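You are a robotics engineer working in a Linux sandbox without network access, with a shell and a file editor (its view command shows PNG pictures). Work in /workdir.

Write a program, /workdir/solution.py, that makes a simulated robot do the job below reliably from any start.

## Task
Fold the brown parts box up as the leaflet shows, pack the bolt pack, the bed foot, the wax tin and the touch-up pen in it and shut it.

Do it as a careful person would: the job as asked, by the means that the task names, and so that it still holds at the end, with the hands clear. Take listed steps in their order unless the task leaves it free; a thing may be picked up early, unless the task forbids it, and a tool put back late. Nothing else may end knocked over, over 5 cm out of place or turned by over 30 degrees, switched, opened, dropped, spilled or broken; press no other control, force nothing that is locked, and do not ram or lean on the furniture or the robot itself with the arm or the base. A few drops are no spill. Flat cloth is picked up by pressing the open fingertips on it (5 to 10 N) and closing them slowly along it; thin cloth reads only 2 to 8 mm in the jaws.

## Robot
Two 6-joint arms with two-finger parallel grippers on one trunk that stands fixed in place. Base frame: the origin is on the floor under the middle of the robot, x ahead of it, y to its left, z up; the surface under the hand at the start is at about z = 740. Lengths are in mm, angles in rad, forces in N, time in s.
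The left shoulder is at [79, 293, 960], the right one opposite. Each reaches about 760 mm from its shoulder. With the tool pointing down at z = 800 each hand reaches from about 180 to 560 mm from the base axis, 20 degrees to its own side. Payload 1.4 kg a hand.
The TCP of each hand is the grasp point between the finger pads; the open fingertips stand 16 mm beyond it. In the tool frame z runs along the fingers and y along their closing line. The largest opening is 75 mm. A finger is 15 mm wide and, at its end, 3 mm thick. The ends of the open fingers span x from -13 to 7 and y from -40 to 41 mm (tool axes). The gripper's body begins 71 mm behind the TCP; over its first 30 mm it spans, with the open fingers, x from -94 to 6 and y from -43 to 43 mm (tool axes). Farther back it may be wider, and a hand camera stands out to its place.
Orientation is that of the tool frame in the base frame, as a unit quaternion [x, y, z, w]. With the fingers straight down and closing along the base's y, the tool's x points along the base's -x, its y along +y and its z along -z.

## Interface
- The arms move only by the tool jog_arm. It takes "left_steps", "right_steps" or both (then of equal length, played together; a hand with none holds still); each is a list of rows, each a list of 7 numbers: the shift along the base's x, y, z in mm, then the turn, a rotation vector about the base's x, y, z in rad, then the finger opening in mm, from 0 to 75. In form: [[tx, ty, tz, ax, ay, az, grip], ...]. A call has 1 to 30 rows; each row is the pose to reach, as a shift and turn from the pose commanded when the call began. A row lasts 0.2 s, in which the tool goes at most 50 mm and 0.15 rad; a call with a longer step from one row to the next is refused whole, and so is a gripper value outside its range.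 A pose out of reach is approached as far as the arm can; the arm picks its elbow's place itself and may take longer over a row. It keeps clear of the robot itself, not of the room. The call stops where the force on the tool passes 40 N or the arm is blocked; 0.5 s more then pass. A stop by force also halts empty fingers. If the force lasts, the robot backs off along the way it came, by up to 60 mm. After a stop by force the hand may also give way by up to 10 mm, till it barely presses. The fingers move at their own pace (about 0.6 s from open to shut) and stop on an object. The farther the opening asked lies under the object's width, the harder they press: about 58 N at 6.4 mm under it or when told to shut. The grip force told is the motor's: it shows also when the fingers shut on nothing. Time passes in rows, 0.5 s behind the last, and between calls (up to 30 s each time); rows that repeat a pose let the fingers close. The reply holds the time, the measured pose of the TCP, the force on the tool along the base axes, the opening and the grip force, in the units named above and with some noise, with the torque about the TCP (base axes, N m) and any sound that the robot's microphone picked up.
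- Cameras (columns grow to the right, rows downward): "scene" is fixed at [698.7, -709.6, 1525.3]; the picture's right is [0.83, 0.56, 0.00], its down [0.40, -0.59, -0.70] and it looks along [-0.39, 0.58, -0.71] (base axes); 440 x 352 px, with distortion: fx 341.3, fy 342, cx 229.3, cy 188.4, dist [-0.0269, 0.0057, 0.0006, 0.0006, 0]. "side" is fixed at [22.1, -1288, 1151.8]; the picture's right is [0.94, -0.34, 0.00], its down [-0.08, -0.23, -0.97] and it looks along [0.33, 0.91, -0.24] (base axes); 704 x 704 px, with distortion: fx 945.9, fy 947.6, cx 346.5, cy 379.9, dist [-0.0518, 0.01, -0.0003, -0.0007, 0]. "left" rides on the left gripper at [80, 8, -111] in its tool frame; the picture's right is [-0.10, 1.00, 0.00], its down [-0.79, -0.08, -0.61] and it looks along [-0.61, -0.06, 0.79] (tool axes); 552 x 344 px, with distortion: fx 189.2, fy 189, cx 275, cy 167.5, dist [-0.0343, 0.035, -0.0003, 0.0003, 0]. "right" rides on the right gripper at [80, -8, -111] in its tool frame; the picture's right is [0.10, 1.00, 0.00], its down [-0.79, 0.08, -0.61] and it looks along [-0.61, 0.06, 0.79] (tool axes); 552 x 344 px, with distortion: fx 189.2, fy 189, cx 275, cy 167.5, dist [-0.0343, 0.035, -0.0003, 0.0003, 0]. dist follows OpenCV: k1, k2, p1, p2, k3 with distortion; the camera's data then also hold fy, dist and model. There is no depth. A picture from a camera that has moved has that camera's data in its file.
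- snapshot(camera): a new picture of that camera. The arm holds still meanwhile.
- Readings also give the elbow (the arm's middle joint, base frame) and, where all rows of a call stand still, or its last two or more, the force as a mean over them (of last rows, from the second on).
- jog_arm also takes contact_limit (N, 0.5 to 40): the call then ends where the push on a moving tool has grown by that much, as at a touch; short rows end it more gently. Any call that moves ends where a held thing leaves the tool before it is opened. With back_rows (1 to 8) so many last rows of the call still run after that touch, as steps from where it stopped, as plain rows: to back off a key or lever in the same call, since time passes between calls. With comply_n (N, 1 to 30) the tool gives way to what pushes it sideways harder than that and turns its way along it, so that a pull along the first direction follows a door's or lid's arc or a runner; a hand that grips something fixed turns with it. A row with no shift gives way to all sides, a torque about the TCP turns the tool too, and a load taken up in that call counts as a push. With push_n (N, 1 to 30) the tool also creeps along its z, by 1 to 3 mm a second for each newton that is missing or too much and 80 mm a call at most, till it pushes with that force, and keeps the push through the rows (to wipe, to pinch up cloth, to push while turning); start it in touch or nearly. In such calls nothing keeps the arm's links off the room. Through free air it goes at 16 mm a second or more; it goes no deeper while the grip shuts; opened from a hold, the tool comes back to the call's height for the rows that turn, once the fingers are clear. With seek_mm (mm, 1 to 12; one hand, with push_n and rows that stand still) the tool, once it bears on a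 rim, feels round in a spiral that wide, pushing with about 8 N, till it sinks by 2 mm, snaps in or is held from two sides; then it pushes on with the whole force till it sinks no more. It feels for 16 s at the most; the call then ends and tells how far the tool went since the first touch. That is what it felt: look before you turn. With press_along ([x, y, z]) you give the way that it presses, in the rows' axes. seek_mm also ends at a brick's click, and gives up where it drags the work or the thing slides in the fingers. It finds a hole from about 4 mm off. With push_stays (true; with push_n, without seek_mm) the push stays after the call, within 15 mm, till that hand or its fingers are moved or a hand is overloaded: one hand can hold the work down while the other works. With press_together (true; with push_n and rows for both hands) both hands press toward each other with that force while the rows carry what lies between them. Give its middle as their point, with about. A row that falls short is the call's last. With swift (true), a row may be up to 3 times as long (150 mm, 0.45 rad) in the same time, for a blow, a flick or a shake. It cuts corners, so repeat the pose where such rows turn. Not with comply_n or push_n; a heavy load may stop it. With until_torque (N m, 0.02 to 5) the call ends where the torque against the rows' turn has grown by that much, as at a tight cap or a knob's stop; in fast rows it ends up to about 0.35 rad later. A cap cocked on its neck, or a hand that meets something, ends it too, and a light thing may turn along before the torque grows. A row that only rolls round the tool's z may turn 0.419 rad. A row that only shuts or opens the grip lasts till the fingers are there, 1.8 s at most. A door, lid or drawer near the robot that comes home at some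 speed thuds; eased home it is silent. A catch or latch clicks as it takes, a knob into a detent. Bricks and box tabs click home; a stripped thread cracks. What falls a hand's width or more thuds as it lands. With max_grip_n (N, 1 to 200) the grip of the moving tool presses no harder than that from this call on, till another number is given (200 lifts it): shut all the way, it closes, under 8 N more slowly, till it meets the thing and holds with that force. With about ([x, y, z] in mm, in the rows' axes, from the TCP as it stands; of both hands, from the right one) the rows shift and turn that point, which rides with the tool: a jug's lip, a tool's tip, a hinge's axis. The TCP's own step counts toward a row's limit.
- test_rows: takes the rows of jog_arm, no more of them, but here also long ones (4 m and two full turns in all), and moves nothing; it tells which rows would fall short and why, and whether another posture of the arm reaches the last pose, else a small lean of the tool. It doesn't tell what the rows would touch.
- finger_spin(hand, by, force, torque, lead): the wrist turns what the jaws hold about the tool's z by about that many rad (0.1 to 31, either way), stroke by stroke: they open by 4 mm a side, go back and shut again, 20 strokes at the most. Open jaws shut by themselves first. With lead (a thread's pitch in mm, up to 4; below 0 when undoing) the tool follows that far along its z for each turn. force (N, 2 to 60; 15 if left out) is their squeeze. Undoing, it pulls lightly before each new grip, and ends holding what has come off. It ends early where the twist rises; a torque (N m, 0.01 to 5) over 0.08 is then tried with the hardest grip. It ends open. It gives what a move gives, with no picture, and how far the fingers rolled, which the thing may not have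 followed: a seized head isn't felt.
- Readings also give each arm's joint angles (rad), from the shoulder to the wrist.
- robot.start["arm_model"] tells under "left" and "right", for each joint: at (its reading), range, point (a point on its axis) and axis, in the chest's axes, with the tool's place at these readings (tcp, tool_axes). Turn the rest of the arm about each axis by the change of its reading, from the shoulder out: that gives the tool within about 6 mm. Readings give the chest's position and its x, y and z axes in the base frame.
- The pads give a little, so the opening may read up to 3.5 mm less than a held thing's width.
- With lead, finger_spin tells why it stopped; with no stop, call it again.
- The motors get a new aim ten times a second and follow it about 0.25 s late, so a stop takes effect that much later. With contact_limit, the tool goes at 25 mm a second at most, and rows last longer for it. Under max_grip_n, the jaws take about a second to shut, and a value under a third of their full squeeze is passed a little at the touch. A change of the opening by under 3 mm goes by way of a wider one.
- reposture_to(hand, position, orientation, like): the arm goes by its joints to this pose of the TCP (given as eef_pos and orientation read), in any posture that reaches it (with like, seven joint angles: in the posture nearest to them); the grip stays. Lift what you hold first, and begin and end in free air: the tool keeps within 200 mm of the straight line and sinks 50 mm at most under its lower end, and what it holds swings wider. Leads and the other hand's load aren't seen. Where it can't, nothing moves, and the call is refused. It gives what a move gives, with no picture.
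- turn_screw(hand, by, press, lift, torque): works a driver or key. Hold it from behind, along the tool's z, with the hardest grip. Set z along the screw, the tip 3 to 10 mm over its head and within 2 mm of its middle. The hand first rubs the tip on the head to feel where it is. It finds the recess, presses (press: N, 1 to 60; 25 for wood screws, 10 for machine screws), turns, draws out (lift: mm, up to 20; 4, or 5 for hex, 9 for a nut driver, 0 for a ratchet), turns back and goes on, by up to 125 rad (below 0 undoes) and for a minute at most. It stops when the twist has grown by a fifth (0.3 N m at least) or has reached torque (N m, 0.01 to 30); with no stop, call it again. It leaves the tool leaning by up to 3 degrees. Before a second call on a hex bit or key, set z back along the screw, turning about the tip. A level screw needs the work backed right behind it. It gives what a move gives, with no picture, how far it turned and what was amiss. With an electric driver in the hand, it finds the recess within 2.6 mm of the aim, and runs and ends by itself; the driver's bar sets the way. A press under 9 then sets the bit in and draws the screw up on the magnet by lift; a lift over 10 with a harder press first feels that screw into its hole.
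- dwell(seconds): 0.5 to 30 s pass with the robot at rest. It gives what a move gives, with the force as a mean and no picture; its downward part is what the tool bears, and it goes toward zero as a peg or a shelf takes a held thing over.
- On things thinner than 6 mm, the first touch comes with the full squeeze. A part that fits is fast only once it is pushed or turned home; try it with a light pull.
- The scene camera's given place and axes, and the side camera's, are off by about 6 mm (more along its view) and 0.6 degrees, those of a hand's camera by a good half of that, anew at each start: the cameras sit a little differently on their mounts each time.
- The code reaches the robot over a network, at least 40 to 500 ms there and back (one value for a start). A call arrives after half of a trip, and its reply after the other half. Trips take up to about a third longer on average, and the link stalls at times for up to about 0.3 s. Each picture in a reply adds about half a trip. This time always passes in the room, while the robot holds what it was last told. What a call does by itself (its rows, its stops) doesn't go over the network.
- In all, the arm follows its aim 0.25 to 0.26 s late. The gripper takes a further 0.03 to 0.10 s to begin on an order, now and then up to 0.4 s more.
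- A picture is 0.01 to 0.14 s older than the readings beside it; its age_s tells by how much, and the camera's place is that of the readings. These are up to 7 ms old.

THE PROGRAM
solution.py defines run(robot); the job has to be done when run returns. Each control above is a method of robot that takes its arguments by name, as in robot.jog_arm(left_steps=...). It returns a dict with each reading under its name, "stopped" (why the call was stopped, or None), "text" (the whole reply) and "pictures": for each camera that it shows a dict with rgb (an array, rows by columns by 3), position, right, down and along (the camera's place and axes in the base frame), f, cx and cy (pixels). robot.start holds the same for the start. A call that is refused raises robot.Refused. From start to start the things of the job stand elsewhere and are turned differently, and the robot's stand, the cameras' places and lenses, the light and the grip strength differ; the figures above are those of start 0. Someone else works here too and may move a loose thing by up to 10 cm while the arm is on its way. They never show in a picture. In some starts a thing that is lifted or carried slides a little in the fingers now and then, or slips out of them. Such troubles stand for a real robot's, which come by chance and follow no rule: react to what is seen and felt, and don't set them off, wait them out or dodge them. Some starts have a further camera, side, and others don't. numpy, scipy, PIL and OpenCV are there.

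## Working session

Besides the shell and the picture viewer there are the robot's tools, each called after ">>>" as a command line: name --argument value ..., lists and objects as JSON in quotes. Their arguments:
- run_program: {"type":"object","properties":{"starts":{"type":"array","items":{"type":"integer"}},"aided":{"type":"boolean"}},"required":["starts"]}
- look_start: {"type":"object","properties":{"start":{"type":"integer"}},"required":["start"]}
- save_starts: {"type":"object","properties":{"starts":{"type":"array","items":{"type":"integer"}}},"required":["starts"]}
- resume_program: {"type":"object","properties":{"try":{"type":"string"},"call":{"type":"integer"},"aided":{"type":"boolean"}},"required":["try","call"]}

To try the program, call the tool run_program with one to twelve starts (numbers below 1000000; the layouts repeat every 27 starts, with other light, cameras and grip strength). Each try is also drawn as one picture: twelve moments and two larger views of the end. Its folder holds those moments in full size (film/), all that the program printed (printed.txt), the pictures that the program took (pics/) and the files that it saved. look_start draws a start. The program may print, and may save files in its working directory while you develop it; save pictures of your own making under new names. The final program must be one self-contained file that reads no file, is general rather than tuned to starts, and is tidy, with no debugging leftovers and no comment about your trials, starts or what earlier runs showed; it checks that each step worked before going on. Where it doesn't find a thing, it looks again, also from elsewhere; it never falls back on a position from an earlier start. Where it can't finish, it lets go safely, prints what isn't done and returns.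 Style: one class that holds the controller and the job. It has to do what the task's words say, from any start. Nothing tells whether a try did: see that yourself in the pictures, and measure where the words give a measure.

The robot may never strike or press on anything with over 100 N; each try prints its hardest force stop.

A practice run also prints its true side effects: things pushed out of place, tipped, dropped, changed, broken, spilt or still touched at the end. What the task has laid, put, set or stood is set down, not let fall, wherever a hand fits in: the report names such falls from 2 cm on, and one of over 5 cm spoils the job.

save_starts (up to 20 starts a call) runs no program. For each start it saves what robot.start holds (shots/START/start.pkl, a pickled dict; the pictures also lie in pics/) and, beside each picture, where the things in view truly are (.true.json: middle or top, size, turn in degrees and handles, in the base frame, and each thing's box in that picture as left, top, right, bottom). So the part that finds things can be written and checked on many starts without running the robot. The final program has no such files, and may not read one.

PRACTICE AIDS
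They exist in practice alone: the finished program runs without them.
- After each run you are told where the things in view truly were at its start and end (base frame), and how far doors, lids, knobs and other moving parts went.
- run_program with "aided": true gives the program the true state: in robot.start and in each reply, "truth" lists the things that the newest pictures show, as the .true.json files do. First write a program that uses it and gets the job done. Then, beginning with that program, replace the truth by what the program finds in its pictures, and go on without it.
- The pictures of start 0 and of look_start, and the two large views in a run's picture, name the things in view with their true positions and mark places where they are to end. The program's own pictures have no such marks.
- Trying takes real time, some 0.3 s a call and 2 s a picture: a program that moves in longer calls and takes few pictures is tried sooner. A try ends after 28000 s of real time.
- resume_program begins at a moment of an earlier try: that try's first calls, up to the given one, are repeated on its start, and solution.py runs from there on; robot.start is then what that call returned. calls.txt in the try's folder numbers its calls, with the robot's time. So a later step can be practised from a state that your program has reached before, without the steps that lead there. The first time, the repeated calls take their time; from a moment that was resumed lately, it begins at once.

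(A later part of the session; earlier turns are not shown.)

```bash
cd /workdir && grep -n "CURLS" src/*.py && wc -l src/*.py
```

```text
src/box.py:51:CURLS = [{"front": front, "top": top, "inner": inner} for front in range(26, 91, 8)
src/s1_find.py:110:            shapes = [{name: angle} for angle in range(-16, 121, 8)] + CURLS * (name == "front" and self.angles["top"] > 20)
   253 src/base.py
   169 src/box.py
   301 src/core.py
   101 src/dev.py
    95 src/exp.py
   191 src/s1_find.py
   512 src/s2_fold.py
   149 src/s3_lid.py
   191 src/s4_pack.py
   193 src/s5_main.py
   170 src/things.py
   117 src/view.py
  2442 total
```

```bash
cd /workdir && cat src/s1_find.py src/box.py
```

```text
    # Finding things

    @property
    def front_hand(self):
        """The hand on the side of the box's front wall."""
        return HANDS[int(np.linalg.det(self.box) > 0)]

    @property
    def lid_hand(self):
        return other_hand(self.front_hand)

    def search_box(self, views, guess, turns):
        """Match the box's outline, turned from a guess by these angles, with what is card-coloured on the table."""
        cell = 5
        grid, scores = table_grid(cell), 0
        for view in views:
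            warmth, seen = seen_at(view, view.traits[..., 0] - (view.white[0] - view.white[2]), grid)
            votes, matches = seen * np.where(warmth > 0.28, 1.0, -1.0), []
            for turn in turns:
                shape, maps = np.zeros((165, 165), np.uint8), self.maps(about(guess[:3, 3], Z, turn) @ guess)
                for name, (_, _, _, outline) in PANELS.items():
                    ways = apply(maps[name], np.c_[outline, 0 * outline[:, 0]]) - view.pose[:3, 3]
                    shadow = view.pose[:3, 3] + ways * (TABLE - view.pose[2, 3]) / np.minimum(ways[:, 2:], -20)
                    corners = (shadow - guess[:3, 3])[:, 1::-1] / cell + 82
                    cv2.fillConvexPoly(shape, (16 * corners).astype(np.int32), 1, shift=4)
                pattern = 2.0 * shape - cv2.dilate(shape, np.ones((11, 11), np.uint8))
                matches.append(cv2.filter2D(votes.astype(np.float32), -1, pattern, borderType=cv2.BORDER_CONSTANT))
            scores = scores + np.array(matches)
        turn, *place = np.unravel_index(scores.argmax(), scores.shape)
        return frame(rot(Z, turns[turn]) @ guess[:3, :3], grid[tuple(place)])

    def gaze(self, h, lean, camera, target, distance=170):
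        """A pose to look at a place on the table from; y counts towards the hand's own side."""
        own = (1, 1 if h == "left" else -1, 1)
        return tool(np.multiply([*lean, -1], own), np.multiply([*camera, 0], own),
                    np.multiply([*target, TABLE], own), (-10, 0, distance))

    def rest(self, h, clear_of=(), only_if_needed=False, via=None):
        """Take a hand to a place from which it overlooks the box, clear of some poses of the other hand."""
        o, maps = other_hand(h), self.box is not None and self.maps()
        other = np.vstack([self.arm[o].balls(T, 75) for T in (self.at(o), *clear_of)])
        if only_if_needed and self.room(h, self.at(h), self.opening(h), maps, other + (0, 0, 0, 22)) > 0:
            return
        places = [self.gaze(h, *place) for place in (
            ((0.15, -0.5), (-1, 1), (400, 130), 250), ((0.15, -0.5), (-1, 0), (400, 130), 250),
            ((0.1, -0.4), (-1, 0.3), (340, 200), 250), ((0.3, -0.3), (-1, 0), (340, 230), 290),
            ((0.1, -0.4), (-1, 0), (340, 260), 230), ((0.2, -0.1), (-1, 0), (290, 300), 270),
            ((0.1, -0.1), (-1, -0.3), (250, 350), 200), ((0.6, -0.2), (-1, 0), (430, 250), 380))]
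        rooms = [min(self.room(h, T, 75, maps, other), 25) for T in places]
        for index in np.argsort(np.negative(rooms), kind="stable")[:3]:
            for opening in (75, self.grip[h]):
                with suppress(Cramped):
                    self.travel(h, places[index], opening, via)
                    return opening == 75 or self.fingers(h, 75)
        if gap(self.arm[h].balls(self.at(h), self.opening(h)), other) < 35:
            raise Cramped(f"the {h} hand found no place to wait")

    def rest_both(self):
        for h in sorted(HANDS, key=lambda h: abs(self.at(h)[1, 3])):
            with suppress(Failed):
                self.rest(h)

    def survey(self):
        """Find everything, and learn from pictures of the blank how far the arms and cameras are off."""
        views = self.look(*self.fixed, *HANDS)
        self.find_bounds(views)
        self.rest_both()
        for h in HANDS:
            for pose in (((0, -0.8), (0, 1), (380, -20)), ((0.6, -0.6), (0.5, 1), (500, 20)),
                         ((0.1, -0.1), (-1, 0.3), (370, 110)), ((0.7, -0.2), (-1, -0.6), (460, 90))):
                with suppress(Cramped):
                    self.travel(h, self.gaze(h, *pose))
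                views += self.look(h)
            self.rest(h)
        views += self.look(*self.fixed, *HANDS)
        self.find_bounds(views)
        box = self.search_box(views, frame(p=TABLE * Z), range(0, 360, 4))
        self.box = box if box[0, 0] > 0 else box * (-1, 1, 1, 1)
        self.fit(views, learn=True)
        self.find_bounds(views)
        self.leaflet = find_leaflet(views)
        for name in SHAPES:
            T, _ = best_sighting(views, name)
            if T is not None:
                self.items[name] = T

    def find_bounds(self, views):
        for camera in {view.camera for view in views}:
            self.white[camera] = table_colour([view for view in views if view.camera == camera])
        for view in views:
            view.white = self.white[view.camera]
        self.edge, self.wall = table_bounds(views)

    def agreement(self, views, **angles):
        """How many more of the box's edge points are found than missed, if its creases stand at these angles."""
        maps = self.maps(**angles)
        return sum(card_edges(view, view.pose, maps, np.full(len(RIM), 4))[4].sum() for view in views)

    def looseness(self, names=()):
        """How far each crease that can still move may be off; the named ones have just been worked on."""
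        loose = {**{name: 4 for name, angle in self.angles.items() if abs(angle) > 3}, **dict.fromkeys(names, 12)}
        return {name: spread for name, spread in loose.items() if not (self.locked and name in TRAY)}

    def update(self, views, names=(), lift=0):
        """Fit the box to pictures, trying all angles for the named creases. Gives the share of its edges found."""
        before = self.box, self.angles
        share, changed = self.fit(views, lift=lift, **self.looseness(names)), False
        for name in names:
            shapes = [{name: angle} for angle in range(-16, 121, 8)] + CURLS * (name == "front" and self.angles["top"] > 20)
            shape = max(shapes, key=lambda shape: self.agreement(views, **shape))
            if self.agreement(views, **shape) > self.agreement(views) + 8:
                self.angles.update(shape)
                changed = True
        if changed:
            share = self.fit(views, lift=lift, **self.looseness(names))
        if share < 0.6 or min(self.angles.values()) < -35:
            self.box, self.angles = before
            return min(share, 0.5)
        return share

    def glance(self, *names, lift=0):
        return self.update(self.look(*self.fixed, *HANDS), names, lift)

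    def observe(self, *names):
        """Look at the box afresh; the named creases may have moved by much. If it is not there, search for it."""
        box, angles = self.box, self.angles
        if self.glance(*names) < 0.7:
            self.let_go()
            self.rest_both()
            views, found = self.look(*self.fixed, *HANDS), []
            leaning = [dict(angles, back=back, lid=lid) for back, lid in ((35, 15), (35, 45), (60, 50))]
            for shape in [angles, self.seen] + leaning * ("lid" in names):
                self.angles = dict(shape)
                for guess in (box, self.search_box(views, box, range(-60, 61, 4))):
                    with self.supposing(guess):
                        found.append((self.update(views, names), self.box, self.angles))
            _, self.box, self.angles = max(found, key=lambda state: state[0])
        self.seen = dict(self.angles)

    def confirm(self, h):
        """Just before a hand touches the box, see that it is still there, and trim the hand's aim by what is seen."""
        views, box, ahead = self.look(h), self.box, (0, 0, 60)
        with self.supposing(box):
            share = self.fit(views, 5, 1, 2, **self.looseness())
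            miss = apply(box @ inv(self.box) @ views[0].pose @ inv(self.mount[h]), ahead) - apply(self.at(h), ahead)
        self.pr('con',h[0],f'{share:.2f}',fmt(miss))
        if share > 0.6 and np.linalg.norm(miss) < 14:
            self.trim[h] = self.trim.get(h, 0) + np.r_[miss, 0, 0, 0]
        elif self.glance() < 0.6 or np.linalg.norm(twist_to(self.at(h), self.box @ inv(box) @ self.at(h))) > 6:
            raise Failed("the box is no longer where it was")

    def near_box(self, T):
        return (abs(apply(inv(self.box), T[:3, 3])[:2]) < (90, 95)).all()

    def sight(self, name, views):
        """Note where an item is, if these pictures show it. Gives how well it was seen."""
        T, weight = best_sighting(views, name, TABLE, self.items.get(name))
        if T is not None and self.near_box(T):
            T, weight = best_sighting(views, name, TABLE + 3, T)
        if T is not None:
            self.items[name] = T
        return weight

    def find_item(self, name):
        """Look for an item, first from where the hands are and then all over the table."""
        if self.sight(name, self.look(*self.fixed, *HANDS)):
            return
        left_first = name in self.items and self.items[name][1, 3] > 0
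        for h in HANDS[::1 if left_first else -1]:
            for place in (((0.1, 0), (-0.3, -1), (400, 300), 190), ((0.8, 0), (0, -1), (620, 280), 220),
                          ((0.5, -0.4), (0, 1), (520, 60), 240), ((0, -0.2), (-1, 0), (330, 60), 240)):
                try:
                    self.approach(h, self.gaze(h, *place), 75)
                except Failed:
                    continue
                if self.sight(name, self.look(h, *self.fixed)):
                    return
            self.rest(h)
        self.items.pop(name, None)
        raise Failed(f"the {name} is nowhere to be seen")

    def approach(self, h, goal, opening, then=()):
        """Take a hand to a pose, once the other hand is out of the way of that and of the poses that follow."""
        self.rest(other_hand(h), [goal, *then], only_if_needed=True)
        try:
            self.travel(h, goal, opening)
        except Cramped:
            self.rest(h)
            self.fingers(h, opening)
            self.travel(h, goal, opening)


def mirrored(outline):
    return [(-x, y) for x, y in outline[::-1]]


def whole(half):
    return half + mirrored(half)


def blank_panels():
    """Each panel of the flat blank: the panel it hangs on, a point of its crease, the way it points, its outline.

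    The origin is the middle of the base, x runs across the blank and y towards the lid.
    """
    panels = {
        "base": (None, (0, 0), Y, whole([(91.5, -96.5), (91.5, 96.7)])),
        "front": ("base", (0, -96.5), -Y, whole([(93, -147.4), (93, -96.5)])),
        "top": ("front", (0, -147.4), -Y, whole([(89.5, -154.3), (89.5, -147.4)])),
        "inner": ("top", (0, -154.3), -Y, whole([(86.5, -201.7), (89.5, -154.3)])),
        "back": ("base", (0, 96.7), Y, whole([(91.5, 96.7), (91.5, 147.6)])),
        "lid": ("back", (0, 147.6), Y, whole([(87, 147.6), (87, 330.7)])),
        "flap": ("lid", (0, 330.7), Y, whole([(82, 330.7), (71.5, 372.7)])),
    }
    for s, mark in ((1, "+"), (-1, "-")):
        for name, parent, (x, y), way, outline in (
                ("side", "base", (91.5, 0), s * X, [(91.5, -93.2), (143, -93.2), (143, 93.2), (91.5, 93.2)]),
                ("front ear", "side" + mark, (118, -93.2), -Y,
                 [(95, -151.8), (132, -151.8), (141.5, -133), (141.5, -93.2), (95, -93.2)]),
                ("back ear", "side" + mark, (118, 93.2), Y,
                 [(95, 93.2), (141.5, 93.2), (141.5, 131), (132, 150.4), (95, 150.4)]),
                ("wing", "lid", (87, 240), s * X,
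                 [(87, 153), (104, 161.5), (118, 177), (130.5, 199), (130.5, 307), (87, 323)])):
            panels[name + mark] = (parent, (s * x, y), way, outline if s > 0 else mirrored(outline))
    return {name: (parent, np.array([*point, 1.5]), way, np.array(outline, float))
            for name, (parent, point, way, outline) in panels.items()}


PANELS = blank_panels()
WIDTH = {name: np.max((outline - point[:2]) @ way[:2]) for name, (_, point, way, outline) in PANELS.items()}
WORK = {"side+": (405, -90, 15, 440, 60, 0), "side-": (405, -90, 15, 440, 105), "front": (395, -15, 0, 440, 65),
        "lid": (400, -175, 0, 520, 70), "back": (385, -25, 0, 490, 70)}
PLACES = {"wing-": (12, -15, 40), "wing+": (-12, 15, -40), "front ear+": (4,), "front ear-": (-4,), "inner": (0,),
          "front": (20, 0, 45)}
HANDLES = {"side+": "front ear+", "side-": "front ear-", "inner": "side+"}
TILTS = [(25, -55), (35, -55), (15, -55), (25, -45), (35, -45), (15, -45), (45, -50), (8, -45)]
LINKED = {**{name: [name, ear] for name, ear in HANDLES.items()}, "back": ["back", "lid"],
          **dict.fromkeys(("front", "top"), ["front", "top", "inner"])}
LANDING = {"inner": -45}
TRAY = {"side+": 89, "side-": 89, "front ear+": 90, "front ear-": 90, "front": 89.5, "top": 88, "inner": 92}
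CURLS = [{"front": front, "top": top, "inner": inner} for front in range(26, 91, 8)
         for top, inner in ((44, 6), (56, 10), (56, 30), (60, 55), (76, 16), (96, 22), (96, 50))]
STOPS = {"back": 91, "lid": 93, "front": 92}
WALL = ("front", "top", "inner", "front ear+", "front ear-")


def fold(pose, angles):
    """For each panel, the map from its place in the flat blank to its place in the room."""
    maps = {None: pose}
    for name, (parent, point, way, _) in PANELS.items():
        angle = angles.get(name, 0)
        maps[name] = maps[parent] @ about(point, (way[1], -way[0], 0), angle) if angle else maps[parent]
    return maps


def panel_gap(balls, T, name):
    """Clearance between spheres and a panel that lies at T."""
    p = apply(inv(T), balls[:, :3])
    a = PANELS[name][3]
    edge, d = np.roll(a, -1, 0) - a, p[:, None, :2] - a
    along = np.clip((d * edge).sum(2) / (edge * edge).sum(1), 0, 1)
    aside = np.linalg.norm(d - along[..., None] * edge, axis=2).min(1)
    inside = (edge[:, 0] * d[..., 1] > edge[:, 1] * d[..., 0]).all(1)
    return np.hypot(np.where(inside, 0, aside), p[:, 2] - 1.5) - 1.5 - balls[:, 3]


def box_distance(beyond):
    """Signed distances from a block, given how far the points lie beyond its faces along each axis."""
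    return np.linalg.norm(np.maximum(beyond, 0), axis=1) + np.minimum(beyond.max(1), 0)


def stand_gap(balls):
    """Clearance between spheres and the robot's own stand."""
    return np.min(box_distance(balls[:, [0, 2]] - (156, 864)) - balls[:, 3])


def panel_hits(T, name, origin, targets):
    """Where, as a share of the way to each target, the rays from an origin pass through a panel; inf if they miss."""
    o, p = apply(inv(T), origin), apply(inv(T), targets)
    share = (1.5 - o[2]) / (p[:, 2] - o[2] + 1e-9)
    a = PANELS[name][3]
    edge, d = np.roll(a, -1, 0) - a, (o[:2] + share[:, None] * (p[:, :2] - o[:2]))[:, None] - a
    inside = (edge[:, 0] * d[..., 1] >= edge[:, 1] * d[..., 0]).all(1)
    return np.where(inside & (share > 0), share, np.inf)


def rim_points():
    """Points along the edges of all panels: the panel, the place, the edge's direction, whether it is a cut edge."""
    rims = []
    for index, (name, (parent, _, _, outline)) in enumerate(PANELS.items()):
        points, ways = along_line(np.c_[np.vstack([outline, outline[:1]]), np.full(len(outline) + 1, 1.5)], 9)
        beyond = points + 0.5 * np.cross(ways, Z)
        joins = {other: np.isfinite(panel_hits(np.eye(4), other, 1e5 * Z, beyond)) for other in PANELS}
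        cut = ~np.any(list(joins.values()), 0)
        keep = ~joins[parent] if parent else np.ones(len(points), bool)
        rims.append((np.full(keep.sum(), index), points[keep], ways[keep], cut[keep]))
    return [np.concatenate(part) for part in zip(*rims)]


RIM_PANEL, RIM, RIM_WAY, RIM_CUT = rim_points()
RIM_OUT = np.cross(RIM_WAY, Z)


def placed(maps, panel, points):
    """Points of the flat blank, each on its panel (by number), in the room."""
    T = np.array([maps[name] for name in PANELS])[panel]
    return np.einsum("nij,nj->ni", T[:, :3, :3], points) + T[:, :3, 3]


def card_edges(view, camera, maps, reach):
    """Look for the edges of the card near where a guess puts them, up to reach (mm) away.

    Gives the number of each point of RIM that is in sight, its place on the blank, the pixel where it was found,
    the edge's normal in the picture and a weight, which is negative where nothing was found.
    """
    eye = camera[:3, 3]
    middle = placed(maps, RIM_PANEL, RIM)
    way = placed(maps, RIM_PANEL, RIM + RIM_WAY) - middle
    out = placed(maps, RIM_PANEL, RIM + RIM_OUT) - middle
    up = placed(maps, RIM_PANEL, RIM + Z) - middle
    pixel = np.linalg.norm(middle - eye, axis=1, keepdims=True) / view.focal[0]
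    aside = unit(np.cross(way, middle - eye))
    aside *= np.where((aside * out).sum(1, keepdims=True) < 0, -1, 1)
    face = np.where((aside * up).sum(1, keepdims=True) < 0, -1.5, 1.5)
    corner = middle + face * up

    def first_hit(targets, skip_own):
        return np.min([np.where(skip_own & (RIM_PANEL == i), np.inf, panel_hits(maps[name], name, eye, targets))
                       for i, name in enumerate(PANELS)], 0)
    outer = np.minimum(first_hit(corner + (2 * pixel + 1) * aside, False),
                       first_hit(corner + (3 * pixel + 4) * aside, False))
    seen = (first_hit(middle - out, True) > 0.995) & (outer > 0.96)
    rim = np.isinf(outer)
    seen &= rim | (abs((aside * out).sum(1)) > 0.2)
    flat = RIM + np.where(rim[:, None], face, 0) * Z
    points = np.where(rim[:, None], corner, middle)
    pixels = view.project(points, camera)
    seen &= view.shows(pixels, 5) & (view.sample(view.hidden, pixels[None])[0] == 0)
    index = np.flatnonzero(seen)
    if not len(index):
        return index, flat[index], pixels[index], pixels[index], np.zeros(0)
    span = np.clip(reach[index, None] / pixel[index], 2, 26)
    lines, normals, offsets = view.across(points[index], way[index], (points - aside)[index], span.max() + 2, camera)
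    sideways = 1.5 * normals[:, None, ::-1] * (1, -1)
    profile = np.mean([view.sample(view.traits, lines + k * sideways) for k in (-1, 0, 1)], 0)
    before, at, after = profile[:, :-12], profile[:, 6:-6], profile[:, 12:]
    lines, offsets = lines[:, 6:-6], offsets[6:-6]
    browner = (before - after)[..., 0] / 0.12
    valley = (np.minimum(before, after) - at)[..., 1]
    shade = (abs(before - after)[..., 1] / 0.06 + np.maximum(valley, 0) / 0.02) * (browner < 2)
    score = np.where(rim[index, None], browner, shade) * (abs(offsets) <= span) * (view.sample(view.hidden, lines) == 0)
    best = (score / (1 + (offsets / span) ** 2)).argmax(1)
    rows = np.arange(len(index))
    found = (score[rows, best] > 1) & (abs(offsets[best]) < span[:, 0] - 0.2)
    return index, flat[index], lines[rows, best], normals, np.where(found, 1, -1) * np.where(rim[index], 1, 0.5)


def box_gap(balls, maps):
    return min(panel_gap(balls, maps[name], name).min() for name in PANELS)
```

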